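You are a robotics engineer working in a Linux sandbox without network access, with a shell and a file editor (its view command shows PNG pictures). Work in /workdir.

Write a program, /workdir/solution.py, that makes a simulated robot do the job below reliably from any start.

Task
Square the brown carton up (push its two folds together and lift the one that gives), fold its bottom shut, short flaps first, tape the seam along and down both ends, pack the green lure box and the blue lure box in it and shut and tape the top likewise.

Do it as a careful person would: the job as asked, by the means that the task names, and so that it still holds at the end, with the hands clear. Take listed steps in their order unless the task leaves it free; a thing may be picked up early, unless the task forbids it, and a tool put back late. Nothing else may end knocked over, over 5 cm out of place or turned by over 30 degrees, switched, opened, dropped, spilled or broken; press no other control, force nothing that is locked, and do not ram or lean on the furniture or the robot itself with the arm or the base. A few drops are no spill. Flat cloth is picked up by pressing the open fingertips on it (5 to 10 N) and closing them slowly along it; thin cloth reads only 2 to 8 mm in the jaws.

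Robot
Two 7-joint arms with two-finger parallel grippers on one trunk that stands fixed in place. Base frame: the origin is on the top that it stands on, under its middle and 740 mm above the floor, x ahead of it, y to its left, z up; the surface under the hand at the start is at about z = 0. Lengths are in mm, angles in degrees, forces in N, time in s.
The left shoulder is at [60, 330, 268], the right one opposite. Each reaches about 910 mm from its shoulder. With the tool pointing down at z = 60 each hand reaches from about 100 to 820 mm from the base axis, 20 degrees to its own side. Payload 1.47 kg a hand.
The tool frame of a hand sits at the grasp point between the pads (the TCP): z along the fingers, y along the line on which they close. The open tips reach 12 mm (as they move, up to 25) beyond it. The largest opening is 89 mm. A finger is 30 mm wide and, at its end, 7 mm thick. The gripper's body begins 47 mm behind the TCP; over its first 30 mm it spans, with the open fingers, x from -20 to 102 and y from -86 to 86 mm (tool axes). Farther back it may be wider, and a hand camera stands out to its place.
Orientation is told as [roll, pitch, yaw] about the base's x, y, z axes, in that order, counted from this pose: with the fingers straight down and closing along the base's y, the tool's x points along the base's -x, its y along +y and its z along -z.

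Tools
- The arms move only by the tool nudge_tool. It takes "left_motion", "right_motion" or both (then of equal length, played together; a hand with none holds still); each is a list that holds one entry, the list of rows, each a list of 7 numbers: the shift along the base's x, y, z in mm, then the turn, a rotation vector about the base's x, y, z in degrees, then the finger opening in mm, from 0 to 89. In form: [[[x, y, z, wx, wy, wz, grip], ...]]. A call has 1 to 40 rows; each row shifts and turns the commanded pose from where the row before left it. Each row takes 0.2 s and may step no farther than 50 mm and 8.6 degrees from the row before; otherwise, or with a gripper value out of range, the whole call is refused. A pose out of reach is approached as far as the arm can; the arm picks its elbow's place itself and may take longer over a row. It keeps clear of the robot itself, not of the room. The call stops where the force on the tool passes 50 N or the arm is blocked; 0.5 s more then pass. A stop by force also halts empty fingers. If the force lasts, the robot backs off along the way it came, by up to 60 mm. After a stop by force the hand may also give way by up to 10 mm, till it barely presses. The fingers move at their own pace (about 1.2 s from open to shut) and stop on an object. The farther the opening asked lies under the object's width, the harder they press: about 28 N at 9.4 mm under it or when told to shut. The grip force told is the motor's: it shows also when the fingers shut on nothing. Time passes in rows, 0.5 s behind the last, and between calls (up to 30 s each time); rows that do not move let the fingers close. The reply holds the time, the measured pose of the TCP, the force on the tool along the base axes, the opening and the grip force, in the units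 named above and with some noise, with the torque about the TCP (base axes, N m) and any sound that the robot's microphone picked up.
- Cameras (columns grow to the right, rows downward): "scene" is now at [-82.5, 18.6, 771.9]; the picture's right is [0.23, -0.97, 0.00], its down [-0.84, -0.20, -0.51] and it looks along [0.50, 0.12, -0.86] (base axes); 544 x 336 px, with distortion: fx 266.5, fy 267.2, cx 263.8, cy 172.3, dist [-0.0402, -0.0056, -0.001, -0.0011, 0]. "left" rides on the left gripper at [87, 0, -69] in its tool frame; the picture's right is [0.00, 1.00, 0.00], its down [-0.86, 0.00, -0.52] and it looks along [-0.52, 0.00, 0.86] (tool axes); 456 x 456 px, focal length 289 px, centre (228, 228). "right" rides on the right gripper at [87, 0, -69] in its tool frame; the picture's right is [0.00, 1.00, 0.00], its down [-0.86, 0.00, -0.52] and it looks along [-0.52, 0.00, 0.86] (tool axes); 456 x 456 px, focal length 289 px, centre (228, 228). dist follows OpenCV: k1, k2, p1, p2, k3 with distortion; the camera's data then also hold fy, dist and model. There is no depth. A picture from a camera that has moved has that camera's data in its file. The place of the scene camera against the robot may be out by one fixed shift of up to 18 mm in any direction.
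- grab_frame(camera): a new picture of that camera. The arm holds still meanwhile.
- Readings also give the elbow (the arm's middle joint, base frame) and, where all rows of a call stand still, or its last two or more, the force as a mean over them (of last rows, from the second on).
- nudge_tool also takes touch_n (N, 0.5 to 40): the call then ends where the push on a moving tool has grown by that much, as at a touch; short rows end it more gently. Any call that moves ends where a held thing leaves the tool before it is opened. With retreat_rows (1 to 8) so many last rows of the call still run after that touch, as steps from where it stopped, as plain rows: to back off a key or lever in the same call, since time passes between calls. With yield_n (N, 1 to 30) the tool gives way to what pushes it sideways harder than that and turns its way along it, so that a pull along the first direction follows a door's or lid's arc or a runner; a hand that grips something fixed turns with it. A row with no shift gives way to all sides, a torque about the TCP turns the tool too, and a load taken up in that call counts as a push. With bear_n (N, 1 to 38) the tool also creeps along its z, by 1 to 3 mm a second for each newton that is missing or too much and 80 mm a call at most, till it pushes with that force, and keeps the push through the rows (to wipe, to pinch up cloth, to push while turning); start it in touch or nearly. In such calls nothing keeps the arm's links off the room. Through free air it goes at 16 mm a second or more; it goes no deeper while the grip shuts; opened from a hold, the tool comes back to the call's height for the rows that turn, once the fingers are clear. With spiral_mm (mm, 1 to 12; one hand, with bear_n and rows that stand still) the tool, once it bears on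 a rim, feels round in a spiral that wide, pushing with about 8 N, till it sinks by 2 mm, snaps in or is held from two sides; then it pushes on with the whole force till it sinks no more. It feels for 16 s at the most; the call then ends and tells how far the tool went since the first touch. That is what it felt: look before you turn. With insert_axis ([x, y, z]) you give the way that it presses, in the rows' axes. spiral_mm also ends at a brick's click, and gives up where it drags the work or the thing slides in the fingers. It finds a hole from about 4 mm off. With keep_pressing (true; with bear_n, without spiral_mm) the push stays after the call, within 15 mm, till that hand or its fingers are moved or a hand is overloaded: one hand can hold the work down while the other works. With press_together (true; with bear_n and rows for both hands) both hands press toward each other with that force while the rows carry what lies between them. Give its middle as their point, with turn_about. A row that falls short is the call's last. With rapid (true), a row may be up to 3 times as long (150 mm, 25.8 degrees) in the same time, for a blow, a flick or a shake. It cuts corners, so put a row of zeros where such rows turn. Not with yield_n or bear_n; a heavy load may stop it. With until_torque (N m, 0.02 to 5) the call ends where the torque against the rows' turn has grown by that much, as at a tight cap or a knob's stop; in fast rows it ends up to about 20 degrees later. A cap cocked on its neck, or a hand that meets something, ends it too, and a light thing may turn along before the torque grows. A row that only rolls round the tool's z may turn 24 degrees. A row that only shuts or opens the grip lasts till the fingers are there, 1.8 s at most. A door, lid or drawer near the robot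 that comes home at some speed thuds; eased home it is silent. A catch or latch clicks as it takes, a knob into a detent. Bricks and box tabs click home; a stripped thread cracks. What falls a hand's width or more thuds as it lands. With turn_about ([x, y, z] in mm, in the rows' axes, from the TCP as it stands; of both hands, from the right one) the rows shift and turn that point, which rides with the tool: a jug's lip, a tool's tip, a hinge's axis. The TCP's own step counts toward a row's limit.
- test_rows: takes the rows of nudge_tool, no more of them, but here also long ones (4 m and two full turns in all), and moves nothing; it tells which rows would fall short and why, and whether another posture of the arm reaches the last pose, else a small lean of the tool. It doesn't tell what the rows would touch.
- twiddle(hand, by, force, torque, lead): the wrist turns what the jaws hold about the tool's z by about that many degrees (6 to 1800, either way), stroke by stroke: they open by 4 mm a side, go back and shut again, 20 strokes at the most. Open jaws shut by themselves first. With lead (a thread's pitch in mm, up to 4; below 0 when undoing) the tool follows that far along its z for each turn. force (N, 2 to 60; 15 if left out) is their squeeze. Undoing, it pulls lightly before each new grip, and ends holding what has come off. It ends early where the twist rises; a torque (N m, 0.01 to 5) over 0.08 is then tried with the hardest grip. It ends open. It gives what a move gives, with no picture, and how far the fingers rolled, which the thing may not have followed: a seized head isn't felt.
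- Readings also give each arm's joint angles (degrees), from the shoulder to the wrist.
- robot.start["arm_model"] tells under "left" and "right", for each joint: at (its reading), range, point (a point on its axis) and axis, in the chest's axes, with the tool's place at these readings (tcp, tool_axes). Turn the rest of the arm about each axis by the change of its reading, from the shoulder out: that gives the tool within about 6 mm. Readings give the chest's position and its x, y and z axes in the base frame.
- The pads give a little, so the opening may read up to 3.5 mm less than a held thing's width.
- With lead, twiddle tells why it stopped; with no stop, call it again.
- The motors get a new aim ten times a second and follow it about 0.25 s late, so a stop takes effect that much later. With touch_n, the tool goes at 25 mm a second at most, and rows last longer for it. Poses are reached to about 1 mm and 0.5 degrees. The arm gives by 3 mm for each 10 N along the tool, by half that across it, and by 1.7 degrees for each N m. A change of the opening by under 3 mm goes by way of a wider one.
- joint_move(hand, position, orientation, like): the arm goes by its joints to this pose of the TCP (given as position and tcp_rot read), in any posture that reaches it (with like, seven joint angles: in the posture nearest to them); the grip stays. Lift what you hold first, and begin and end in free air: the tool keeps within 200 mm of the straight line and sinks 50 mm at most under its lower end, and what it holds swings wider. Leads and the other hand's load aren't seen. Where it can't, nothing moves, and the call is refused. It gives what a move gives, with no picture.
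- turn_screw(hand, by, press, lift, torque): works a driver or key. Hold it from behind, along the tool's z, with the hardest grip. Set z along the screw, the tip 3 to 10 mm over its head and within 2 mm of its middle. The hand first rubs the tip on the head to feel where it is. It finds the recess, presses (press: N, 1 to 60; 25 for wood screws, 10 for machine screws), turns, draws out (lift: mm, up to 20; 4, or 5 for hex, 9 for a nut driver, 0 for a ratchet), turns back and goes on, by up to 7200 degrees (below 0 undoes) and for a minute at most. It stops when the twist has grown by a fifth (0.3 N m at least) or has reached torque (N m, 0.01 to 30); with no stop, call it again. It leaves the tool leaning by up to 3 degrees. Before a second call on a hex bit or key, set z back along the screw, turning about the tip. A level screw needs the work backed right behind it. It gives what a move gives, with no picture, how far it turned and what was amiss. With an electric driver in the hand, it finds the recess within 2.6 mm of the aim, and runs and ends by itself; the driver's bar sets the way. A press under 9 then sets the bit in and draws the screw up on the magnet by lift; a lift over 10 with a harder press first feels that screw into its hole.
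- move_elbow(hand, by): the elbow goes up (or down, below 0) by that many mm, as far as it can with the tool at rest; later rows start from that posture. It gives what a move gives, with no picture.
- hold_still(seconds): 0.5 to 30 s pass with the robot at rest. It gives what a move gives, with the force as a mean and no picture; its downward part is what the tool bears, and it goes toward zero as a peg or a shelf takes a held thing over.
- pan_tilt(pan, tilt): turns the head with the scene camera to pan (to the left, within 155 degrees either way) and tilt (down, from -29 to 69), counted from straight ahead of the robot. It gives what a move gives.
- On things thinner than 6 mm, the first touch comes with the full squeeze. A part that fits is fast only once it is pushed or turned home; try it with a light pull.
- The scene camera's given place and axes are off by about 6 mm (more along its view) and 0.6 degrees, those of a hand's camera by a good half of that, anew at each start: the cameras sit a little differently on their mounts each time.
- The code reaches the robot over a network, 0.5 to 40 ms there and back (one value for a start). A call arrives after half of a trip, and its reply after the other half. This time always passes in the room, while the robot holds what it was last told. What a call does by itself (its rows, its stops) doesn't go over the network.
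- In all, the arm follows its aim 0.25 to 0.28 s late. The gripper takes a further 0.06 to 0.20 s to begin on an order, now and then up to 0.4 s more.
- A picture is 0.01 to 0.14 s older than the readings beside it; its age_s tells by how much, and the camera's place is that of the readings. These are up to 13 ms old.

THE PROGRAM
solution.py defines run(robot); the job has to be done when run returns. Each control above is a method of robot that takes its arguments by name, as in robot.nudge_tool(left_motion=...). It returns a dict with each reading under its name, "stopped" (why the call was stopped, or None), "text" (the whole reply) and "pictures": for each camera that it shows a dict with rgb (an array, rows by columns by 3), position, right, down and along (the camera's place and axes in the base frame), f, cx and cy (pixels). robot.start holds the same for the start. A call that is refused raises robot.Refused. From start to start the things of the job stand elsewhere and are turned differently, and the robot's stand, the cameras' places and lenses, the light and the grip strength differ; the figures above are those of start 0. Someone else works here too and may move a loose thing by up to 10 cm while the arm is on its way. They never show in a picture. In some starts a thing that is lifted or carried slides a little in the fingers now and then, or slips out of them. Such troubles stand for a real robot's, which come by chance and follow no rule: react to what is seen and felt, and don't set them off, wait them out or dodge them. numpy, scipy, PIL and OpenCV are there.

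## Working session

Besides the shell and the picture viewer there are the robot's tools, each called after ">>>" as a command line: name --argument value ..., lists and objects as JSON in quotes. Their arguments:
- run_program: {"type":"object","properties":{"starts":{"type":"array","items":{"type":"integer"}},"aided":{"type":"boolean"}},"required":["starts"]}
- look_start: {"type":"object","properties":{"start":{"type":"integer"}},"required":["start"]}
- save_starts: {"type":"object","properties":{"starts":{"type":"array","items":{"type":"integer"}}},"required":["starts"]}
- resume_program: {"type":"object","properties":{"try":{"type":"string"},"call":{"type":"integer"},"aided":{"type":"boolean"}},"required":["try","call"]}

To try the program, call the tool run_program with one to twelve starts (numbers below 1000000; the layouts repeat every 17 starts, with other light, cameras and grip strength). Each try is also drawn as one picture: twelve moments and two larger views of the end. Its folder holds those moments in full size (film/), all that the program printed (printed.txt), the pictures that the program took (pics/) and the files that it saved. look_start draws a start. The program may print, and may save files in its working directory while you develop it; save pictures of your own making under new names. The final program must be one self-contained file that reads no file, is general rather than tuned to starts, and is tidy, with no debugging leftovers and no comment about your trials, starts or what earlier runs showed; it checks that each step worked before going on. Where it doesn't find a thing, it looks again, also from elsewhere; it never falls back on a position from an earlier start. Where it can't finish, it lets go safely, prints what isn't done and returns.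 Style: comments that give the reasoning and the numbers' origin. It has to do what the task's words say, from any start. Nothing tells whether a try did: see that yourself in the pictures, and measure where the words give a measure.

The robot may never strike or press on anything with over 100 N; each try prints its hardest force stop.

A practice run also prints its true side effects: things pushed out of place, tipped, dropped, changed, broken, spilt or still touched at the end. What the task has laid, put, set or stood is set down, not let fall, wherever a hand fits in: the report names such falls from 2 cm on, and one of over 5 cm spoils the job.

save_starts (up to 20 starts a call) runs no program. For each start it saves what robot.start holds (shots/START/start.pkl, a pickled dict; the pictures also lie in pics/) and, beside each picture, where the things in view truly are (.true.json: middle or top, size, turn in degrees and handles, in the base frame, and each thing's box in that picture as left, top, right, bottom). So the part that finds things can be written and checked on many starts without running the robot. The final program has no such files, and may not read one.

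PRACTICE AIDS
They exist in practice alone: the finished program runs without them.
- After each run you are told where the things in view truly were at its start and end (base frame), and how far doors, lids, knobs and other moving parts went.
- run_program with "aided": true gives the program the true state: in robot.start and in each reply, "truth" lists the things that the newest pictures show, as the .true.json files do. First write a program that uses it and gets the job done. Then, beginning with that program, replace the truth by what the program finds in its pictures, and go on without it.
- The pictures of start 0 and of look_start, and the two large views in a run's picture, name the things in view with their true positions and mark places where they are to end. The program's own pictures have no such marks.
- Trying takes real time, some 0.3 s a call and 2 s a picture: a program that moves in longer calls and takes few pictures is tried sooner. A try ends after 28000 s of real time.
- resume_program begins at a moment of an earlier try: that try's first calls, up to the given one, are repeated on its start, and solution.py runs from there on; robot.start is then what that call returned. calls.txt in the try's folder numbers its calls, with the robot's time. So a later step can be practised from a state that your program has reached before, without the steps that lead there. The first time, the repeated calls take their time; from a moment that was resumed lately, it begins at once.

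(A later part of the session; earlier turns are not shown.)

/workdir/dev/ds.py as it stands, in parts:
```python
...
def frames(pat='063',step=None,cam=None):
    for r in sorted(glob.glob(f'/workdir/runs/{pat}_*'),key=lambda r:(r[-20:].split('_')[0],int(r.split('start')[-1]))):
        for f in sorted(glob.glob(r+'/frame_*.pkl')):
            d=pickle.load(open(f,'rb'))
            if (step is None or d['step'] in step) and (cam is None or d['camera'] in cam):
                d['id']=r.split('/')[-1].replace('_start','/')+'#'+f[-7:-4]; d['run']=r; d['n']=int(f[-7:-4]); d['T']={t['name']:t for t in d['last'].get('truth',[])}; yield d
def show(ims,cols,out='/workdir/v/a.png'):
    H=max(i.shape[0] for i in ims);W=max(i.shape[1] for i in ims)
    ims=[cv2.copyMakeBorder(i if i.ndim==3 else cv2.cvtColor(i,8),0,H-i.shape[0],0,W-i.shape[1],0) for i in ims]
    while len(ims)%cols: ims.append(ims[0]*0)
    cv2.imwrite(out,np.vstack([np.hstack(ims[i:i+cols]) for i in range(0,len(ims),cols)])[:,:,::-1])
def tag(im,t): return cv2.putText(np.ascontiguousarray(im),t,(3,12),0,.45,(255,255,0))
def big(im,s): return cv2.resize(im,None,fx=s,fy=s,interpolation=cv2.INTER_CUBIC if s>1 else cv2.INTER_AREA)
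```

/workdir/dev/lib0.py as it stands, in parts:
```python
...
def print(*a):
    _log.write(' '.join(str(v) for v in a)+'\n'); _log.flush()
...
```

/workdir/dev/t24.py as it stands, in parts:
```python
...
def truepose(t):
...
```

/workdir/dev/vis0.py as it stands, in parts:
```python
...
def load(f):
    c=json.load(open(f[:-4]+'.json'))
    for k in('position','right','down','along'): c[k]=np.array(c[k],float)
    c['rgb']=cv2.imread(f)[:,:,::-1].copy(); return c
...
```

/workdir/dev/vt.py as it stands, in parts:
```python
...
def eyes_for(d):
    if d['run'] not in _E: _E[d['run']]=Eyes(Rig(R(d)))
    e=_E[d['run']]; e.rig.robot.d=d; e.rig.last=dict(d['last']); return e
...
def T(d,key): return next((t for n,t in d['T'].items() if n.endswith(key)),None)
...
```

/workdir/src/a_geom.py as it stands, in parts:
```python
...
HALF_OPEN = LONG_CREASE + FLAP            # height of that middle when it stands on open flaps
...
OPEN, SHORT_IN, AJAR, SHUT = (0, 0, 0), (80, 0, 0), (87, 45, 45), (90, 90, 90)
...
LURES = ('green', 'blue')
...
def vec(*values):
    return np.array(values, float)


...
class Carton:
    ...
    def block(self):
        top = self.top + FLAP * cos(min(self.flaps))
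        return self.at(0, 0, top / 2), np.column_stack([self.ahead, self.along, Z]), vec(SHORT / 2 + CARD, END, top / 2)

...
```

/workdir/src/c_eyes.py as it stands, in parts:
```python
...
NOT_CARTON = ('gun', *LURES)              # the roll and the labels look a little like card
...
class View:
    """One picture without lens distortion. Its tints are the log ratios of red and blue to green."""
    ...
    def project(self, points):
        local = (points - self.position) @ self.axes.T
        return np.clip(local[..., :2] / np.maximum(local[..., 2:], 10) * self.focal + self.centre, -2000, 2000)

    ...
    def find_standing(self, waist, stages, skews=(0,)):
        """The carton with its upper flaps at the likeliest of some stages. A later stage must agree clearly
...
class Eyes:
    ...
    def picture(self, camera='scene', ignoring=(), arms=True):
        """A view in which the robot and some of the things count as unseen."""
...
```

```bash
cd /workdir/dev; cat lg sp.py; for s in 82; do grep -n "DROP 1" ../runs/080_start$s/log.txt; awk '/FETCHED 0/{f=1} f' ../runs/080_start$s/log.txt | cut -c1-210 | head -120; done
```

```text
#!/bin/bash
# lg batch/start from to
r=/workdir/runs/${1%/*}_start${1#*/}/log.txt
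awk -v a=$2 -v b=$3 '/^#/{n=substr($1,2)+0} n>=a&&n<=b' $r | if [ -z "$ALL" ]; then sed 's/blue@[^ ]* //; s/green@[^ ]* //; s/redt@[^ ]*//'; else cat; fi | sed 's/ \["(.*//; s/nudge //; s/  */ /g' | cut -c1-${W:-150}
# sp.py run n1 n2 ... [scale cols]: show frames
import sys; from ds import *
import os
S=float(os.environ.get('S',1)); C=int(os.environ.get('C',3))
ims=[]
for a in sys.argv[1:]:
    r,ns=a.split('#'); b,s=r.split('/')
    for n in ns.split(','):
        d=pickle.load(open(f'/workdir/runs/{b}_start{s}/frame_{int(n):03d}.pkl','rb')); im=d['pic']['rgb']
        if d['camera']=='scene' and os.environ.get('CROP'): im=im[40:290,130:430]
        ims.append(tag(big(np.clip(im*1.25,0,255).astype(np.uint8),S),f'{r}#{n}'))
show(ims,min(C,len(ims)))
328:DROP 1 None
FETCHED 0 ([269.0, -510.0, 29.0], 12.0, 0) 28.2
#226 469s pic right blue@[262,315,16]y-1t0 brown@[214,-22,119]y-93t90 green@[69,121,16]y180t0 lbf:90.0 rbf:90.0 redt@[269,-510,29]y12t0
   > find_gun (0.89 [ 271.7 -512.7    0. ] y12.2)
#227 469s pic right blue@[262,315,16]y-1t0 brown@[214,-22,119]y-93t90 green@[69,121,16]y180t0 lbf:90.0 rbf:90.0 redt@[269,-510,29]y12t0
   > find_gun (0.89 [ 271.8 -512.5    0. ] y12.3)
#228 471s nudge R [ 345 -478  345] F[-0.6  0.1 -0.4] w60.4   
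#229 474s joint R [ 204 -387  197] F[-0.1  0.5 -0.8] w60.4 q[-30 -37   7 153   2  92 -80]   
#230 476s joint R [ 194 -547  108] F[-0.1  0.4  0.3] w60.4 q[ -90  -21   -1  167   51   61 -140]   
#231 476s pic right blue@[262,315,16]y-1t0 brown@[214,-22,119]y-93t90 green@[69,121,16]y180t0 lbf:90.0 redt@[269,-510,29]y12t0
   > find_gun (0.96 [ 274.5 -509.9    0. ] y12.3)
#232 477s nudge R [ 198 -544   63] F[ 0.5 -0.9  0.4] w60.4   
#233 480s nudge R [ 229 -537   32] F[0.3 0.4 0.1] w60.4 {'touch_n': 6}  
#234 481s nudge R [ 228 -536   32] F[0.9 0.6 1.5] w21.7 g28   
#235 481s pic right blue@[262,315,16]y-1t0 brown@[214,-22,119]y-93t90 green@[69,121,16]y180t0 lbf:90.0 redt@[269,-510,29]y12t0
   > held_gun (45.45 [-51.  -17.   31.5])
#236 484s nudge R [ 249 -527  202] F[ 0.   0.2 -3.9] w21.7 g28   
#237 484s pic scene blue@[262,315,16]y-1t0 brown@[214,-22,119]y-93t90 green@[69,121,16]y180t0 lbf:90.0 rbf:90.0 redt@[290,-500,198]y12t1
   > find_standing (0.92 [290.6 -24.3] y87.1 skew-0.2 (87, 45, 45))
#238 488s joint R [ 277 -353  337] F[ 0.4 -0.4  0.7] w6.9 g1 q[-88 -14  59 114  17 130 -46]  thud  
#239 489s nudge R [ 276 -377  374] F[-0.1  0.1  0.3] w47.0   
#240 492s hold_   
#241 495s joint R [ 345 -479  344] F[-1.  -0.3  0.7] w89.0 q[ 14 -37 -30 125 -16  87  -8]   
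#242 495s pic scene bbf:90.3 blue@[262,315,16]y-1t0 brown@[228,139,119]y-113t90 bw:90.2 fbf:90.3 green@[69,121,16]y180t0 lbf:90.0 rbf:90.0
#243 495s pic right bbf:90.3 blue@[262,315,16]y-1t0 brown@[228,139,119]y-113t90 bw:90.2 fbf:90.3 green@[69,121,16]y180t0 lbf:90.0 rbf:90.0
DROP 1 None
#244 495s pic right bbf:90.3 blue@[262,315,16]y-1t0 brown@[228,139,119]y-113t90 bw:90.2 fbf:90.3 green@[69,121,16]y180t0 lbf:90.0 rbf:90.0
   > find_gun (0.59 [ 417.4 -683.5    0. ] y43.9)
#245 495s pic scene bbf:90.3 blue@[262,315,16]y-1t0 brown@[228,139,119]y-113t90 bw:90.2 fbf:90.3 green@[69,121,16]y180t0 lbf:90.0 rbf:90.0
#246 497s joint L [191 200 326] F[-0.2  0.   0. ] w50.1 q[ 39 -84  19 157  -2  84  44]   
#247 497s pic left bbf:90.3 blue@[262,315,16]y-1t0 brown@[228,139,119]y-113t90 bw:90.2 fbf:90.3 green@[69,121,16]y180t0 lbf:90.0 rbf:90.0
#248 499s joint L [302 446 330] F[-0.3  0.5  0.5] w50.1 q[ 36 -58 -35 132 -29  98  10]   
#249 502s joint L [262 -34 396] F[-0.2 -0.9  0.1] w50.1 q[ 37 -25  30 117 -16  72  70]   
#250 502s pic left bbf:90.3 blue@[262,315,16]y-1t0 brown@[228,139,119]y-113t90 bw:90.2 fbf:90.3 green@[69,121,16]y180t0 lbf:90.0 rbf:90.0 redt@[405,-144,27]y-108t176
#251 505s joint L [302 445 330] F[-0.4  0.4  0.2] w50.1 q[ 34 -57 -34 133 -28  97   9]   
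#252 507s joint R [ 212 -250  326] F[ 0.4  0.4 -0.6] w89.0 q[ 46 -89   8 159 -14  88  45]   
#253 507s pic right bbf:90.3 blue@[262,315,16]y-1t0 brown@[228,139,119]y-113t90 bw:90.2 fbf:90.3 green@[69,121,16]y180t0 lbf:90.0 rbf:90.0 redt@[405,-144,27]y-108t176
#254 509s joint R [ 344 -478  345] F[-0.7  0.  -0.4] w89.0 q[ 14 -38 -29 126 -16  86  -8]   
#255 512s joint R [ 192 -480  326] F[-0.4  0.7 -0.4] w89.0 q[-35 -82 -23 155  -2  81 -43]   
#256 512s pic right bbf:90.3 blue@[262,315,16]y-1t0 brown@[228,139,119]y-113t90 bw:90.2 fbf:90.3 green@[69,121,16]y180t0 lbf:90.0 rbf:90.0
#257 514s joint R [ 344 -478  344] F[-0.6  0.5 -0.7] w89.0 q[ 14 -38 -29 126 -16  86  -8]   
   > fallen_gun ([ 409.4 -144.1   59.7] ..)
#258 524s nudge R [ 345 -478  344] F[ 0.3  0.4 -0.3] w70.1   
#259 529s joint R [ 381 -176  192] F[ 0.4  0.3 -0.1] w70.1 q[ 16  -6   1 128  11  74  30]   
#260 530s nudge R [ 380 -177   92] F[0.1 0.1 0.2] w88.7   
#261 532s nudge R [ 381 -177   75] F[ 0.6 -0.5  0.8] w88.7 {'touch_n': 3} STOP row 8 (right hand): the force on the tool changed by as much as  
#262 537s nudge R [ 332 -441   74] F[-0.2  3.5 12.2] w89.8 {'bear_n': 16}  
#263 538s nudge R [ 329 -445  189] F[-0.3 -0.4  0.3] w88.8   
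#264 539s joint R [ 344 -478  344] F[ 0.2  0.2 -0.8] w88.8 q[ 15 -38 -30 126 -17  87  -7]   
   > drag None
#265 539s pic right bbf:90.3 blue@[262,315,16]y-1t0 brown@[228,139,119]y-113t90 bw:90.2 fbf:90.3 green@[69,121,16]y180t0 lbf:90.0 rbf:90.0 redt@[328,-396,27]y-69t176
   > find_gun (0.59 [ 416.7 -683.1    0. ] y43.2)
#266 539s pic scene bbf:90.3 blue@[262,315,16]y-1t0 brown@[228,139,119]y-113t90 bw:90.2 fbf:90.3 green@[69,121,16]y180t0 lbf:90.0 rbf:90.0 redt@[328,-396,27]y-69t176
#267 542s joint L [191 200 326] F[ 0.7  0.3 -0.4] w50.1 q[ 39 -84  19 157  -2  84  45]   
#268 542s pic left bbf:90.3 blue@[262,315,16]y-1t0 brown@[228,139,119]y-113t90 bw:90.2 fbf:90.3 green@[69,121,16]y180t0 lbf:90.0 rbf:90.0 redt@[328,-396,27]y-69t176
#269 543s joint L [301 446 330] F[-0.8  0.3 -0.8] w50.1 q[ 36 -58 -35 132 -29  98  10]   
#270 546s joint L [262 -34 396] F[-0.7  0.  -0.7] w50.1 q[ 37 -25  31 117 -16  72  70]   
#271 546s pic left bbf:90.3 blue@[262,315,16]y-1t0 brown@[228,139,119]y-113t90 bw:90.2 fbf:90.3 green@[69,121,16]y180t0 lbf:90.0 rbf:90.0 redt@[328,-396,27]y-69t176
#272 549s joint L [302 445 332] F[-0.2 -0.2 -1. ] w50.1 q[ 35 -57 -34 133 -28  97   9]   
#273 551s joint R [ 211 -250  326] F[-0.5  0.4  0.3] w88.8 q[ 46 -89   8 159 -14  88  45]   
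#274 551s pic right bbf:90.3 blue@[262,315,16]y-1t0 brown@[228,139,119]y-113t90 bw:90.2 fbf:90.3 green@[69,121,16]y180t0 lbf:90.0 rbf:90.0 redt@[328,-396,27]y-69t176
#275 553s joint R [ 345 -478  345] F[0.2 0.3 0.4] w88.8 q[ 15 -38 -30 126 -17  87  -7]   
#276 556s joint R [ 191 -480  326] F[ 0.1  0.2 -0.1] w88.8 q[-35 -82 -23 155  -2  81 -43]   
#277 556s pic right bbf:90.3 blue@[262,315,16]y-1t0 brown@[228,139,119]y-113t90 bw:90.2 fbf:90.3 green@[69,121,16]y180t0 lbf:90.0 rbf:90.0 redt@[328,-396,27]y-69t176
#278 558s joint R [ 345 -479  345] F[-1.4  0.8 -0.2] w88.8 q[ 14 -37 -29 125 -16  86  -8]   
   > fallen_gun ([ 332.2 -396.1   60.9] ..)
#279 569s nudge R [ 345 -478  344] F[-0.2  0.1 -1. ] w69.7   
#280 572s joint R [ 297 -267  127] F[ 0.3 -0.8 -0.2] w69.7 q[ 54 -51 -41 167 -38  61 114]   
#281 572s pic right bbf:90.3 blue@[262,315,16]y-1t0 brown@[228,139,119]y-113t90 bw:90.2 fbf:90.3 green@[69,121,16]y180t0 lbf:90.0 rbf:90.0 redt@[328,-396,27]y-69t176
   > fallen_gun ([ 329.8 -398.    65.7] ..)
#282 582s nudge R [ 296 -268   79] F[-0.5  0.8 -0.5] w69.7   
#283 584s nudge R [ 298 -273   34] F[-0.3  0.1  0. ] w69.7 {'touch_n': 6}  
#284 586s nudge R [ 298 -274   34] F[-0.3 -0.4  0.1] w21.9 g28   
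#285 592s nudge R [ 333 -437  341] F[ 0.3 -0.5 -3.6] w21.9 g28   
   > hang_gun 1.00
#286 594s joint R [ 366 -506  361] F[ 0.3 -0.2 -4. ] w21.9 g28 q[ 19 -32 -35 118 -18  88 155]   
#287 603s nudge R [ 146 -556   72] F[0.8 0.4 0.4] w21.9 g27   
#288 604s nudge R [ 144 -555   41] F[2.4 0.4 2.2] w21.9 g28   
#289 606s nudge R [ 143 -555   42] F[-0.1 -0.1 -0.1] w59.9   
#290 608s nudge R [ 129 -559  129] F[ 0.  -0.9 -0.9] w59.9   
#291 611s joint R [ 283 -417  255] F[ 0.2  0.3 -0.9] w59.9 q[ 15 -50 -30 146 -16  85  56]   
#292 613s joint R [ 345 -478  345] F[ 0.  -0.3 -0.8] w59.9 q[ 14 -37 -29 125 -16  87  -8]   
   > lay_gun None
#293 613s pic right bbf:90.3 blue@[262,315,16]y-1t0 brown@[228,139,119]y-113t90 bw:90.2 fbf:90.3 green@[69,121,16]y180t0 lbf:90.0 rbf:90.0
   > find_gun (0.58 [ 417.  -683.3    0. ] y43.6)
#294 613s pic scene bbf:90.3 blue@[262,315,16]y-1t0 brown@[228,139,119]y-113t90 bw:90.2 fbf:90.3 green@[69,121,16]y180t0 lbf:90.0 rbf:90.0
#295 615s joint L [192 200 326] F[ 0.7 -0.8  0.7] w50.1 q[ 39 -84  19 157  -2  84  45]   
#296 615s pic left bbf:90.3 blue@[262,315,16]y-1t0 brown@[228,139,119]y-113t90 bw:90.2 fbf:90.3 green@[69,121,16]y180t0 lbf:90.0 rbf:90.0
#297 618s joint L [302 445 331] F[-0.1  1.6  0.5] w50.1 q[ 36 -58 -35 133 -29  98  10]   
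#298 621s joint L [262 -35 396] F[-0.5  0.1 -0.2] w50.1 q[ 37 -25  30 117 -16  71  70]   
#299 621s pic left bbf:90.3 blue@[262,315,16]y-1t0 brown@[228,139,119]y-113t90 bw:90.2 fbf:90.3 green@[69,121,16]y180t0 lbf:90.0 rbf:90.0
#300 623s joint L [302 445 331] F[-0.7 -0.4  0.7] w50.1 q[ 34 -57 -34 133 -28  97   9]   
#301 625s joint R [ 212 -250  326] F[ 0.  -0.7 -0.4] w59.9 q[ 46 -89   8 159 -14  88  45]   
#302 625s pic right bbf:90.3 blue@[262,315,16]y-1t0 brown@[228,139,119]y-113t90 bw:90.2 fbf:90.3 green@[69,121,16]y180t0 lbf:90.0 rbf:90.0
#303 628s joint R [ 345 -478  345] F[ 1.5 -0.8 -0.3] w59.9 q[ 14 -37 -29 126 -16  87  -8]   
#304 630s joint R [ 192 -480  326] F[-0.8  0.3  0.1] w59.9 q[-35 -82 -23 155  -2  81 -43]   
#305 630s pic right bbf:90.3 blue@[262,315,16]y-1t0 brown@[228,139,119]y-113t90 bw:90.2 fbf:90.3 green@[69,121,16]y180t0 lbf:90.0 rbf:90.0 redt@[25,-566,27]y-167t176
#306 633s joint R [ 344 -479  345] F[ 0.1 -1.5  0.6] w59.9 q[ 15 -38 -30 126 -17  87  -8]   
TROUBLE the tape gun is not to be seen on the bench
#307 633s pic right bbf:90.3 blue@[262,315,16]y-1t0 brown@[228,139,119]y-113t90 bw:90.2 fbf:90.3 green@[69,121,16]y180t0 lbf:90.0 rbf:90.0
   > find_gun (0.59 [ 417.2 -683.4    0. ] y43.4)
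#308 633s pic scene bbf:90.3 blue@[262,315,16]y-1t0 brown@[228,139,119]y-113t90 bw:90.2 fbf:90.3 green@[69,121,16]y180t0 lbf:90.0 rbf:90.0
#309 642s joint L [191 200 326] F[-0.5 -0.2 -0.4] w50.1 q[ 39 -84  19 157  -2  84  45]   
#310 642s pic left bbf:90.3 blue@[262,315,16]y-1t0 brown@[228,139,119]y-113t90 bw:90.2 fbf:90.3 green@[69,121,16]y180t0 lbf:90.0 rbf:90.0
#311 644s joint L [302 445 331] F[-0.5  0.5  0.7] w50.1 q[ 36 -58 -35 132 -29  98  10]   
#312 647s joint L [262 -35 396] F[-0.4  0.4 -0.2] w50.1 q[ 37 -24  30 117 -17  72  70]   
#313 647s pic left bbf:90.3 blue@[262,315,16]y-1t0 brown@[228,139,119]y-113t90 bw:90.2 fbf:90.3 green@[69,121,16]y180t0 lbf:90.0 rbf:90.0
#314 649s joint L [302 445 331] F[ 0.  -0.3 -0.3] w50.1 q[ 34 -57 -34 133 -28  97   9]   
#315 652s joint R [ 211 -250  326] F[-0.2 -0.6  0.1] w59.9 q[ 46 -89   7 159 -14  88  45]   
#316 652s pic right bbf:90.3 blue@[262,315,16]y-1t0 brown@[228,139,119]y-113t90 bw:90.2 fbf:90.3 green@[69,121,16]y180t0 lbf:90.0 rbf:90.0
#317 654s joint R [ 344 -479  344] F[0.  0.  1.8] w59.9 q[ 14 -37 -30 125 -16  87  -8]   
#318 656s joint R [ 191 -480  326] F[ 0.7  0.1 -0.7] w59.9 q[-35 -82 -23 155  -2  81 -43]   
#319 656s pic right bbf:90.3 blue@[262,315,16]y-1t0 brown@[228,139,119]y-113t90 bw:90.2 fbf:90.3 green@[69,121,16]y180t0 lbf:90.0 rbf:90.0 redt@[25,-566,27]y-167t176
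#320 657s joint R [ 345 -478  345] F[ 0.1 -0.1  0.5] w59.9 q[ 15 -37 -30 125 -16  87  -8]   
TROUBLE the tape gun is not to be seen on the bench
#321 657s pic right bbf:90.3 blue@[262,315,16]y-1t0 brown@[228,139,119]y-113t90 bw:90.2 fbf:90.3 green@[69,121,16]y180t0 lbf:90.0 rbf:90.0
   > find_gun (0.60 [ 417.5 -683.6    0. ] y43.3)
#322 657s pic scene bbf:90.3 blue@[262,315,16]y-1t0 brown@[228,139,119]y-113t90 bw:90.2 fbf:90.3 green@[69,121,16]y180t0 lbf:90.0 rbf:90.0
#323 663s joint L [192 199 326] F[0.1 0.2 0.2] w50.1 q[ 38 -84  19 157  -1  83  44]   
#324 663s pic left bbf:90.3 blue@[262,315,16]y-1t0 brown@[228,139,119]y-113t90 bw:90.2 fbf:90.3 green@[69,121,16]y180t0 lbf:90.0 rbf:90.0
#325 665s joint L [302 445 331] F[-0.2 -0.3  0.2] w50.1 q[ 36 -58 -35 132 -29  98  10]   
```

```bash
cd /workdir/dev; cat t24.py | head -40; cat ed.py; python3 - <<'E'
import json,glob
f=sorted(glob.glob('/workdir/shots/7/pics/*.true.json'))
for x in f:
    for t in json.load(open(x)) if isinstance(json.load(open(x)),list) else json.load(open(x)).get('things',[]):
        if 'gun' in t['name']: print(x,t)
E
for s in 75; do awk '/DROP 0/{f=1} f' ../runs/080_start$s/log.txt | sed 's/blue@[^ ]* //; s/green@[^ ]* //; s/[lrbf][bt]f:[^ ]* //g' | grep -v "joint L\|pic left" | cut -c1-170 | head -60; done
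```

```text
from vt import *
def truepose(t):
    from scipy.optimize import least_squares
    h=vec(*t['handles'][0])-t['centre']
    best=None
    for s in range(40):
        r0=Rotation.random(random_state=s).as_rotvec()
        def f(r):
            A=Rotation.from_rotvec(r).as_matrix()
            hz=np.abs(A[2])@(vec(*t['size'])/2)
            return np.r_[A@vec(-92,-17,0)-h,wrap(yaw_of(A[:,0])-t['yaw']),np.degrees(np.arccos(np.clip(A[2,2],-1,1)))-t['tilt'],(hz-(t['foot_top_z'][1]-t['foot_top_z'][0])/2)]
        s_=least_squares(f,r0)
        if best is None or s_.cost<best.cost: best=s_
    A=Rotation.from_rotvec(best.x).as_matrix()
    return vec(*t['centre'])-A@vec(0,0,29),A,best.cost
if __name__=='__main__':
    ims=[]
    for r,n,c in(('075_start54',256,0),('075_start60',237,0),('075_start54',256,14)):
        d=pickle.load(open(f'/workdir/runs/{r}/frame_{n}.pkl','rb')); t=[t for t in d['last']['truth'] if 'gun' in t['name']][0]
        o,A,cost=truepose(t); print(o,A,cost)
        p=d['pic']; a,b=np.meshgrid(np.arange(-170,170,.5),np.arange(90,-90,-.5))
        P=o+np.stack([a,b,0*a+c],-1)@A.T
        L=(P-p['position'])@np.array([p['right'],p['down'],p['along']]).T
        im=cv2.remap(p['rgb'],(L[...,:2]/L[...,2:]*p['f']+[p['cx']-.5,p['cy']-.5]).astype(np.float32),None,cv2.INTER_CUBIC)
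        for x in range(-160,170,20): cv2.line(im,((x+170)*2,0),((x+170)*2,8),(0,255,255)); cv2.putText(im,str(x),((x+170)*2-10,20),0,.3,(0,255,255))
        for y in range(-80,90,20): cv2.line(im,(0,(90-y)*2),(680,(90-y)*2),(0,120,120)); cv2.putText(im,str(y),(2,(90-y)*2),0,.3,(0,255,255))
        cv2.circle(im,((37+170)*2,160),76,(0,255,0))
        ims.append(im)
    show(ims[:2],2)
    last={}
    for d in frames('077',step=(6,),cam=('scene',)): last[d['run']]=d
    for d in last.values():
        o,A,cost=truepose(T(d,'tape gun')); print(d['id'],o,'z-row',np.round(A[2]*100)/1,'elev',round(-np.degrees(np.arcsin(A[2,0]))),'cost',round(cost,1))
A,B,C,D,E_=['/workdir/src/'+f for f in('a_geom.py','b_arm.py','c_eyes.py','d_job.py','e_run.py')]
def sub(f,a,b,n=1):
    s=open(f).read(); assert s.count(a)>=1,('missing',a); assert n==0 or s.count(a)==n,(a,s.count(a)); open(f,'w').write(s.replace(a,b))
/workdir/shots/7/pics/000_left.true.json {'name': 'red tape gun', 'centre': [275.0, -505.0, 29.0], 'size': [307.0, 125.0, 58.0], 'yaw': 17.0, 'tilt': 0, 'foot_top_z': [0.0, 58.0], 'handles': [[191.0, -549.0, 29.0]]}
/workdir/shots/7/pics/000_right.true.json {'name': 'red tape gun', 'centre': [275.0, -505.0, 29.0], 'size': [307.0, 125.0, 58.0], 'yaw': 17.0, 'tilt': 0, 'foot_top_z': [0.0, 58.0], 'handles': [[191.0, -549.0, 29.0]], 'box': [0, 0, 53, 169]}
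/workdir/shots/7/pics/000_scene.true.json {'name': 'red tape gun', 'centre': [275.0, -505.0, 29.0], 'size': [307.0, 125.0, 58.0], 'yaw': 17.0, 'tilt': 0, 'foot_top_z': [0.0, 58.0], 'handles': [[191.0, -549.0, 29.0]], 'box': [378, 110, 445, 191]}
DROP 0 ([313.0, -271.0, 49.0], -84.0, 90)
#189 427s pic right brown@[225,-7,119]y-88t90 redt@[313,-271,49]y-84t90
   > find_gun (0.56 [ 405.2 -682.7    0. ] y47.1)
#190 427s pic scene brown@[225,-7,119]y-88t90 redt@[313,-271,49]y-84t90
#197 439s joint R [ 211 -250  325] F[-0.1  1.  -0.5] w88.6 q[ 46 -89   8 160 -14  88  45]   
#198 439s pic right brown@[225,-7,119]y-88t90 bw:90.4 redt@[313,-271,49]y-84t90
#199 441s joint R [ 345 -479  344] F[ 0.  -0.2  0.8] w88.6 q[ 14 -37 -30 125 -16  87  -8]   
#200 443s joint R [ 191 -480  326] F[ 0.4 -0.2  0.7] w88.6 q[-35 -82 -23 156  -2  81 -43]   
#201 443s pic right brown@[225,-7,119]y-88t90 redt@[313,-271,49]y-84t90
#202 445s joint R [ 345 -478  344] F[-0.3 -0.2  0.3] w88.6 q[ 15 -37 -30 125 -17  87  -7]   
   > fallen_gun ([ 263.3 -100.5   42.6] ..)
#203 456s nudge R [ 345 -478  344] F[0.1 0.  0.1] w69.9   
#204 460s joint R [ 299 -207  152] F[-0.6 -0.5 -0.6] w69.9 q[ 65 -37 -28 158 -32  64 143]   
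#205 460s pic right brown@[225,-7,119]y-88t90 bw:90.4 redt@[313,-271,49]y-84t90
   > fallen_gun ([ 265.6 -100.3   25.8] ..)
#206 471s nudge R [ 304 -206  106] F[-0.2 -0.6  0.6] w69.9   
#207 474s nudge R [ 306 -222   64] F[-1.   0.2 -1.5] w69.9 {'touch_n': 6}  
#208 476s nudge R [ 306 -222   64] F[-0.6 -0.7  1. ] w46.3 g22   
TROUBLE the tape gun is not in the fingers
#209 477s nudge R [ 306 -221   64] F[ 0.1 -0.3  0. ] w52.8   
#210 479s nudge R [ 305 -218  294] F[-0.7 -0.7  0.9] w52.8   
#211 483s joint R [ 345 -478  345] F[-0.2  0.   0.5] w52.8 q[ 14 -38 -29 126 -17  87  -8]   
#212 483s pic right brown@[225,-7,119]y-88t90 redt@[316,-271,49]y-85t90
   > find_gun (0.56 [ 405.1 -682.9    0. ] y47.2)
#213 483s pic scene brown@[225,-7,119]y-88t90 redt@[316,-271,49]y-85t90
#220 495s joint R [ 211 -250  326] F[ 0.2 -0.4  0.1] w52.8 q[ 46 -89   7 159 -14  88  45]   
#221 495s pic right brown@[225,-7,119]y-88t90 bw:90.4 redt@[316,-271,49]y-85t90
#222 497s joint R [ 344 -479  345] F[-0.4 -0.4 -0.1] w52.8 q[ 15 -38 -30 125 -17  87  -7]   
#223 498s joint R [ 192 -480  326] F[ 0.1 -0.8  0.5] w52.8 q[-35 -82 -23 156  -2  81 -43]   
#224 498s pic right brown@[225,-7,119]y-88t90 redt@[316,-271,49]y-85t90
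#225 501s joint R [ 344 -479  345] F[ 0.3 -0.7  0.5] w52.8 q[ 14 -38 -30 126 -16  87  -8]   
   > fallen_gun ([ 266.  -100.5   43.1] ..)
#226 514s nudge R [ 345 -478  345] F[-0.3  0.1  0.4] w69.8   
#227 518s joint R [ 303 -208  152] F[-0.7 -0.7  0. ] w69.8 q[ 67 -38 -31 158 -33  64 142]   
#228 518s pic right brown@[225,-7,119]y-88t90 bw:90.4 redt@[316,-271,49]y-85t90
   > fallen_gun ([ 268.4 -100.7   26. ] ..)
#229 528s nudge R [ 307 -207  106] F[-0.6  0.1 -0.3] w69.8   
#230 530s nudge R [ 309 -222   63] F[ 0.1  0.5 -0.1] w69.8 {'touch_n': 6}  
#231 532s nudge R [ 309 -221   63] F[ 0.   0.1 -0.5] w46.9 g22   
TROUBLE the tape gun is not in the fingers
#232 534s nudge R [ 309 -221   63] F[ 0.  -0.2 -0.2] w53.5   
#233 536s nudge R [ 308 -218  293] F[-0.2  1.   0.1] w53.5   
#234 540s joint R [ 345 -478  345] F[ 0.1  0.2 -0.5] w53.5 q[ 14 -38 -29 126 -17  87  -8]   
#235 540s pic right brown@[225,-7,119]y-88t90 redt@[321,-271,49]y-84t90
   > find_gun (0.55 [ 404.4 -683.1    0. ] y46.4)
#236 540s pic scene brown@[225,-7,119]y-88t90 redt@[321,-271,49]y-84t90
#243 552s joint R [ 211 -250  326] F[ 0.1 -0.6  0.1] w53.5 q[ 46 -89   8 159 -14  88  45]   
#244 552s pic right brown@[225,-7,119]y-88t90 bw:90.4 redt@[321,-271,49]y-84t90
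#245 555s joint R [ 344 -477  344] F[ 0.5 -0.2  0. ] w53.5 q[ 15 -38 -30 126 -16  87  -8]   
#246 557s joint R [ 191 -480  326] F[-0.4  0.8  0. ] w53.5 q[-35 -82 -23 155  -2  81 -43]   
#247 557s pic right brown@[225,-7,119]y-88t90 redt@[321,-271,49]y-84t90
#248 560s joint R [ 344 -478  344] F[0.  0.  0.3] w53.5 q[ 15 -38 -30 126 -16  87  -8]   
   > fallen_gun ([437.8 365.3 112. ] ..)
#249 572s nudge R [ 345 -478  344] F[0. 0. 0.] w70.5   
#251 580s nudge L [440 387 161] F[ 0.2 -0.2 -0.3] w88.6   
#252 582s nudge L [439 386 137] F[ 0.2 -0.4  0.8] w88.6 {'touch_n': 3}  
TROUBLE the fingers met nothing to slide
#253 584s nudge L [431 390 292] F[ 0.1 -0.3  0.5] w88.6   
#255 585s pic right brown@[225,-7,119]y-88t90 redt@[321,-271,49]y-84t90
   > find_gun (0.55 [ 405.5 -681.1    0. ] y44.4)
```

```bash
cd /workdir/dev; ls ../runs/080_start75/frame_19* ../runs/080_start75/frame_20*; S=1 C=3 python3 sp.py "080/75#190,192,195,198,201,205"; cat vt.py ds.py t25.py t26.py
```

```text
../runs/080_start75/frame_190.pkl
../runs/080_start75/frame_192.pkl
../runs/080_start75/frame_195.pkl
../runs/080_start75/frame_198.pkl
../runs/080_start75/frame_201.pkl
../runs/080_start75/frame_205.pkl
import sys,time
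from ds import *
exec(''.join(open('/workdir/src/'+f).read() for f in('a_geom.py','b_arm.py','c_eyes.py')))
np.set_printoptions(precision=1,suppress=True,linewidth=200)
class R:
    def __init__(s,d): s.start=d['last']; s.d=d
    def grab_frame(s,camera): return dict(s.d['last'],text='',pictures={s.d['camera']:s.d['pic']})
_E={}
def eyes_for(d):
    if d['run'] not in _E: _E[d['run']]=Eyes(Rig(R(d)))
    e=_E[d['run']]; e.rig.robot.d=d; e.rig.last=dict(d['last']); return e
def view_of(d): return eyes_for(d).picture(d['camera'])
def overlay(v,d,solids=(),layer=None,S=3,box=None):
    rgb=d['pic']['rgb']
    if 'dist' in d['pic']: rgb=cv2.undistort(rgb,np.vstack([np.column_stack([np.diag(v.focal), v.centre - .5]), Z]),vec(*d['pic']['dist']))
    im=cv2.resize(rgb,tuple((v.size*S).tolist()),interpolation=cv2.INTER_CUBIC).astype(np.float32)*1.3
    if layer is not None: im=im*.45+cv2.resize(layer,tuple((v.size*S).tolist()),interpolation=0)[...,None]*vec(120,120,120)
    im[...,2]+=cv2.resize(1-v.seen,tuple((v.size*S).tolist()),interpolation=0)*90
    im=np.clip(im,0,255).astype(np.uint8)
    for s in solids: cv2.polylines(im,[cv2.convexHull(((v.project(s)*S-.5)*16).astype(np.int32))],True,(0,255,0),1,cv2.LINE_AA,4)
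    if box: im=im[box[1]*S:box[3]*S,box[0]*S:box[2]*S]
    return tag(im,d['id'])
def T(d,key): return next((t for n,t in d['T'].items() if n.endswith(key)),None)
def true_flat(d):
    w=T(d,'inside')
    if w: u=heading(w['yaw']+180); return level(w['top'])+np.cross(u,Z)*37+u*110,u
def true_standing(d,waist):
    th=90
    for k,f in (('back wall',lambda a:180-a),('left wall',lambda a:a),('right wall',lambda a:a)):
        if T(d,k): th=f(T(d,k)['now'])
    f=d['T'].get('brown carton')
    if f: u=heading(f['yaw']); u*=np.sign(u[1]); a=np.cross(u,Z); return level(f['centre'])+(a*sin(th)*(1 if waist>100 else -1)-u*cos(th))*76,yaw_of(u),90-th
    f=T(d,'inside')
    if f: u=heading(f['yaw']); u*=np.sign(u[1]); return level(f['top']),yaw_of(u),90-th
import os
def calibrated(pat):
    """eyes per run, calibrated as in step 3"""
    fn=f'/tmp/cal_{pat}.pkl'
    if os.path.exists(fn): return pickle.load(open(fn,'rb'))
    out={}; runs={}
    for d in frames(pat,step=(0,3)): runs.setdefault(d['run'],[]).append(d)
    for r,ds_ in runs.items():
        view_of(ds_[0])
        lefts=[d for d in ds_ if d['step']==3 and d['camera']=='left'][-2:]
        if len(lefts)<2: continue
        views=[view_of(d) for d in lefts]; e=eyes_for(ds_[-1]); e.calibrate(views); out[r]=e.correction,e.bench
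    pickle.dump(out,open(fn,'wb')); return out
def ceyes(d,cal):
    e=eyes_for(d); e.correction,e.bench=cal[d['run']]; return e
def cview(d,cal,**k): return ceyes(d,cal).picture(d['camera'],**k)
def true_held(d,rig):
    t=T(d,'tape gun')
    if not t or 'handles' not in t: return None
    tcp,R=rig.measured(RIGHT); c=R.T@(vec(*t['centre'])-tcp)
    h=R.T@(vec(*t['handles'][0])-tcp); a=unit((c-h)*vec(1,0,1)); b=upright(X,-40).T[:,1]; A=np.column_stack([a,b,np.cross(a,b)])
    return c-A@vec(0,0,29),A
import glob,pickle,numpy as np,cv2,re
def frames(pat='063',step=None,cam=None):
    for r in sorted(glob.glob(f'/workdir/runs/{pat}_*'),key=lambda r:(r[-20:].split('_')[0],int(r.split('start')[-1]))):
        for f in sorted(glob.glob(r+'/frame_*.pkl')):
            d=pickle.load(open(f,'rb'))
            if (step is None or d['step'] in step) and (cam is None or d['camera'] in cam):
                d['id']=r.split('/')[-1].replace('_start','/')+'#'+f[-7:-4]; d['run']=r; d['n']=int(f[-7:-4]); d['T']={t['name']:t for t in d['last'].get('truth',[])}; yield d
def show(ims,cols,out='/workdir/v/a.png'):
    H=max(i.shape[0] for i in ims);W=max(i.shape[1] for i in ims)
    ims=[cv2.copyMakeBorder(i if i.ndim==3 else cv2.cvtColor(i,8),0,H-i.shape[0],0,W-i.shape[1],0) for i in ims]
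    while len(ims)%cols: ims.append(ims[0]*0)
    cv2.imwrite(out,np.vstack([np.hstack(ims[i:i+cols]) for i in range(0,len(ims),cols)])[:,:,::-1])
def tag(im,t): return cv2.putText(np.ascontiguousarray(im),t,(3,12),0,.45,(255,255,0))
def big(im,s): return cv2.resize(im,None,fx=s,fy=s,interpolation=cv2.INTER_CUBIC if s>1 else cv2.INTER_AREA)
from t24 import *
import sys
def cases():
    runs={}
    for d in frames('077',step=(6,)): runs.setdefault(d['run'],[]).append(d)
    for r,l in runs.items():
        k=max(i for i,d in enumerate(l) if d['camera']=='scene'); yield [l[k]]+l[k+2:]
    for r,ns in(('075_start54',(248,253,256,259,262)),('075_start60',(229,234,237,240,243))):
        yield [d for d in frames('075',step=(6,)) if d['run'].endswith(r) and d['n'] in ns]
ims=[]
for l in cases():
    vs=[]
    for d in l:
        e=eyes_for(d); e.correction,e.bench=d['cal']; e.rig.things=d['things']; vs.append(e.picture(d['camera'],ignoring=('carton',)) if d['last'].get(d['camera']+'_width',9)>1.5 else None)
    vs=[v for v in vs if v]
    t0=time.time(); s,o,A=find_fallen_gun(vs); t=time.time()-t0
    to,tA,_=truepose(T(l[0],'tape gun'))
    print(l[0]['id'],len(vs),f'{t:.1f}s score {s:.2f} end err',o+A@GUN_END-to-tA@GUN_END,'turn err (gun axes)',tA.T@turn_between(tA,A),'true z-row',tA[2])
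from t24 import *
import sys
def cases():
    runs={}
    for d in frames('077',step=(6,)): runs.setdefault(d['run'],[]).append(d)
    for r,l in runs.items():
        k=max(i for i,d in enumerate(l) if d['camera']=='scene'); yield [l[k]]+l[k+2:]
    for r,ns in(('075_start54',(248,253,256,259,262)),('075_start60',(229,234,237,240,243))):
        yield [d for d in frames('075',step=(6,)) if d['run'].endswith(r) and d['n'] in ns]
ims=[]
for l in cases():
    vs=[]
    for d in l:
        e=eyes_for(d); e.correction,e.bench=d['cal']; e.rig.things=d['things']; vs.append(e.picture(d['camera'],ignoring=()) if d['last'].get(d['camera']+'_width',9)>1.5 else None)
    vs=[v for v in vs if v]
    t0=time.time(); s,o,A=find_fallen_gun(vs); t=time.time()-t0
    to,tA,_=truepose(T(l[0],'tape gun'))
    print(l[0]['id'],len(vs),f'{t:.1f}s score {s:.2f} end err',o+A@GUN_END-to-tA@GUN_END,'turn err (gun axes)',tA.T@turn_between(tA,A),'true z-row',tA[2])
```

View /workdir/v/a.png

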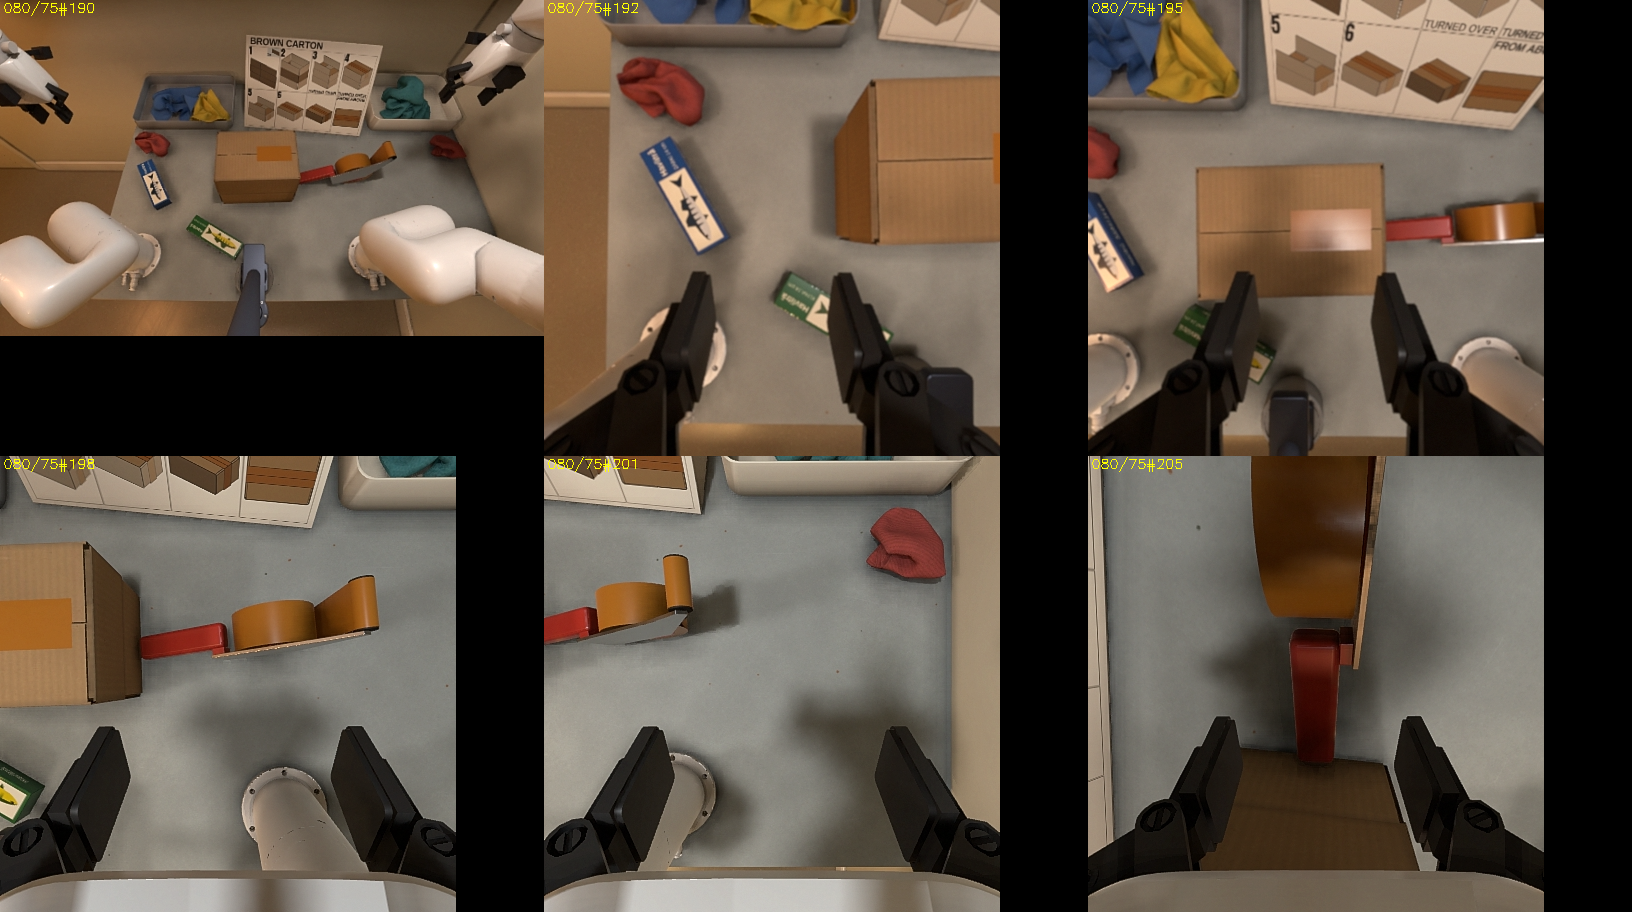

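```bash
cd /workdir/dev; cat > t30.py <<'E'
from t24 import *
import sys
def cases():
    runs={}
    for d in frames('077',step=(6,)): runs.setdefault(d['run'],[]).append(d)
    for r,l in runs.items():
        k=max(i for i,d in enumerate(l) if d['camera']=='scene'); yield [l[k]]+l[k+2:]
    for r,ns in(('075_start54',(248,253,256,259,262)),('075_start60',(229,234,237,240,243))):
        yield [d for d in frames('075',step=(6,)) if d['run'].endswith(r) and d['n'] in ns]
    runs={}
    for d in frames('080',step=(6,)): runs.setdefault(d['run'],[]).append(d)
    for r,l in runs.items():
        last=None
        for i in range(len(l)-4):
            if [d['camera'] for d in l[i:i+5]]==['scene','left','left','right','right']:
                t=[T(d,'tape gun') for d in l[i:i+5] if T(d,'tape gun')]
                key=t and (np.round(vec(*t[0]['centre'])/30).tolist())
                if key!=last: yield l[i:i+5]
                last=key
def views_of(l,hide=True):
    vs=[]
    for d in l:
        e=eyes_for(d); e.correction,e.bench=d['cal']
        if d is l[0]:
            e.rig.things=dict(d['things']); things=e.rig.things; things.pop('gun',None)
            sc,c=e.picture(ignoring=NOT_CARTON).find_standing(HALF_OPEN,[AJAR,SHUT])
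            if sc>.7: things['carton']=c.block()
        if d['last'].get(d['camera']+'_width',9)>1.5: vs.append(e.picture(d['camera'],ignoring=('carton',*LURES) if hide else ()))
    return vs,sc,things
if __name__=='__main__':
    out=[]
    for l in cases():
        vs,sc,things=views_of(l); t=[T(d,'tape gun') for d in l if T(d,'tape gun')]
        tp=truepose(t[0])[:2] if t else None
        out.append((l[0]['id'],[v.__dict__ for v in vs],tp,things,[d['pic']['rgb'] for d in l])); print(l[0]['id'],len(vs),round(sc,2),tp and (tp[0],tp[1][2]))
    pickle.dump(out,open('/tmp/drops.pkl','wb'))
E
time python3 t30.py; nproc
```

```text
077/63#195 5 0.9 (array([339.6, 448.1,  54.7]), array([ 0.1, -0. , -1. ]))
077/64#214 5 0.9 (array([ 223., -270.,    0.]), array([-0.,  0.,  1.]))
077/65#201 5 0.93 (array([ 279. , -218.7,   86.9]), array([-0.7, -0.7,  0. ]))
077/66#202 5 0.96 (array([ 307.4, -223.6,   87. ]), array([-0.7, -0.7,  0. ]))
077/67#236 5 0.94 (array([ 298. , -224. ,   87.1]), array([-0.7, -0.7, -0. ]))
077/68#212 5 0.92 (array([ 306. , -280.4,   87. ]), array([-0.7, -0.7, -0. ]))
077/69#194 5 0.92 (array([ 245.7, -249.9,   62. ]), array([-0.6, -0.5,  0.7]))
077/70#247 5 0.9 (array([ 174., -315.,    0.]), array([-0., -0.,  1.]))
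077/71#222 5 0.92 (array([ 397.8, -284. ,   55.9]), array([ 0.1, -0. , -1. ]))
077/72#212 5 0.96 (array([ 184.2, -418.2,   48.9]), array([ 0.4, -0.9,  0. ]))
077/73#183 5 0.92 (array([ 415.2, -255.4,   55.9]), array([ 0.1, -0. , -1. ]))
077/74#244 5 0.91 (array([ 347., -495.,    0.]), array([-0., -0.,  1.]))
075/54#248 5 0.94 (array([ 368.7, -331.2,   55.9]), array([ 0.1, -0. , -1. ]))
075/60#229 5 0.91 (array([ 380.8, -271.9,   55.9]), array([ 0.1, -0. , -1. ]))
080/75#190 5 0.92 (array([ 284.1, -273.8,   49.1]), array([ 0.4, -0.9, -0. ]))
080/75#213 5 0.92 (array([ 287.1, -273.5,   49.1]), array([ 0.4, -0.9, -0. ]))
080/77#184 5 0.9 (array([ 385.5, -172. ,   55.9]), array([ 0.1, -0. , -1. ]))
080/79#189 5 0.94 (array([ 365.5, -214.8,   49.1]), array([ 0.4, -0.9, -0. ]))
080/79#209 5 0.94 (array([ 334.6, -131.6,   49.1]), array([ 0.4, -0.9, -0. ]))
080/80#172 5 0.87 (array([ 388., -199.,    0.]), array([-0., -0.,  1.]))
080/81#252 5 0.93 (array([ 323., -130.,    0.]), array([ 0., -0.,  1.]))
080/82#245 5 0.91 (array([ 405.1, -142. ,   55.9]), array([ 0.1, -0. , -1. ]))
080/82#266 5 0.92 (array([ 326.8, -394.3,   55.9]), array([ 0.1, -0. , -1. ]))
080/82#294 5 0.92 (array([  26.8, -565. ,   55.9]), array([ 0.1, -0. , -1. ]))
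2
real	1m6.829s
user	0m49.155s
sys	0m16.822s
```

```bash
cd /workdir/dev; cat > t31.py <<'E'
from vt import *
import sys
def load():
    out=[]
    for id_,vs,tp,things,rgbs in pickle.load(open('/tmp/drops.pkl','rb')):
        l=[]
        for d in vs: v=View.__new__(View); v.__dict__=d; l.append(v)
        out.append((id_,l,tp,things,rgbs))
    return out
if __name__=='__main__':
    ims=[]
    for id_,vs,tp,things,rgbs in load():
        if id_ not in sys.argv[1:]: continue
        o,A=tp
        for v,rgb in list(zip(vs,rgbs)):
            c=v.project(o); 
            im=np.dstack([v.colour['red'],v.colour['card'],1-v.seen])*255
            im=big(im.astype(np.uint8),2) if v.size[0]<300 else big(im[40:268,200:428].astype(np.uint8),2)
            ims.append(tag(big(im,.7),id_))
    show(ims,5)
E
python3 t31.py 080/75#190 080/77#184 080/80#172 080/81#252
```

```text
(no output)
```

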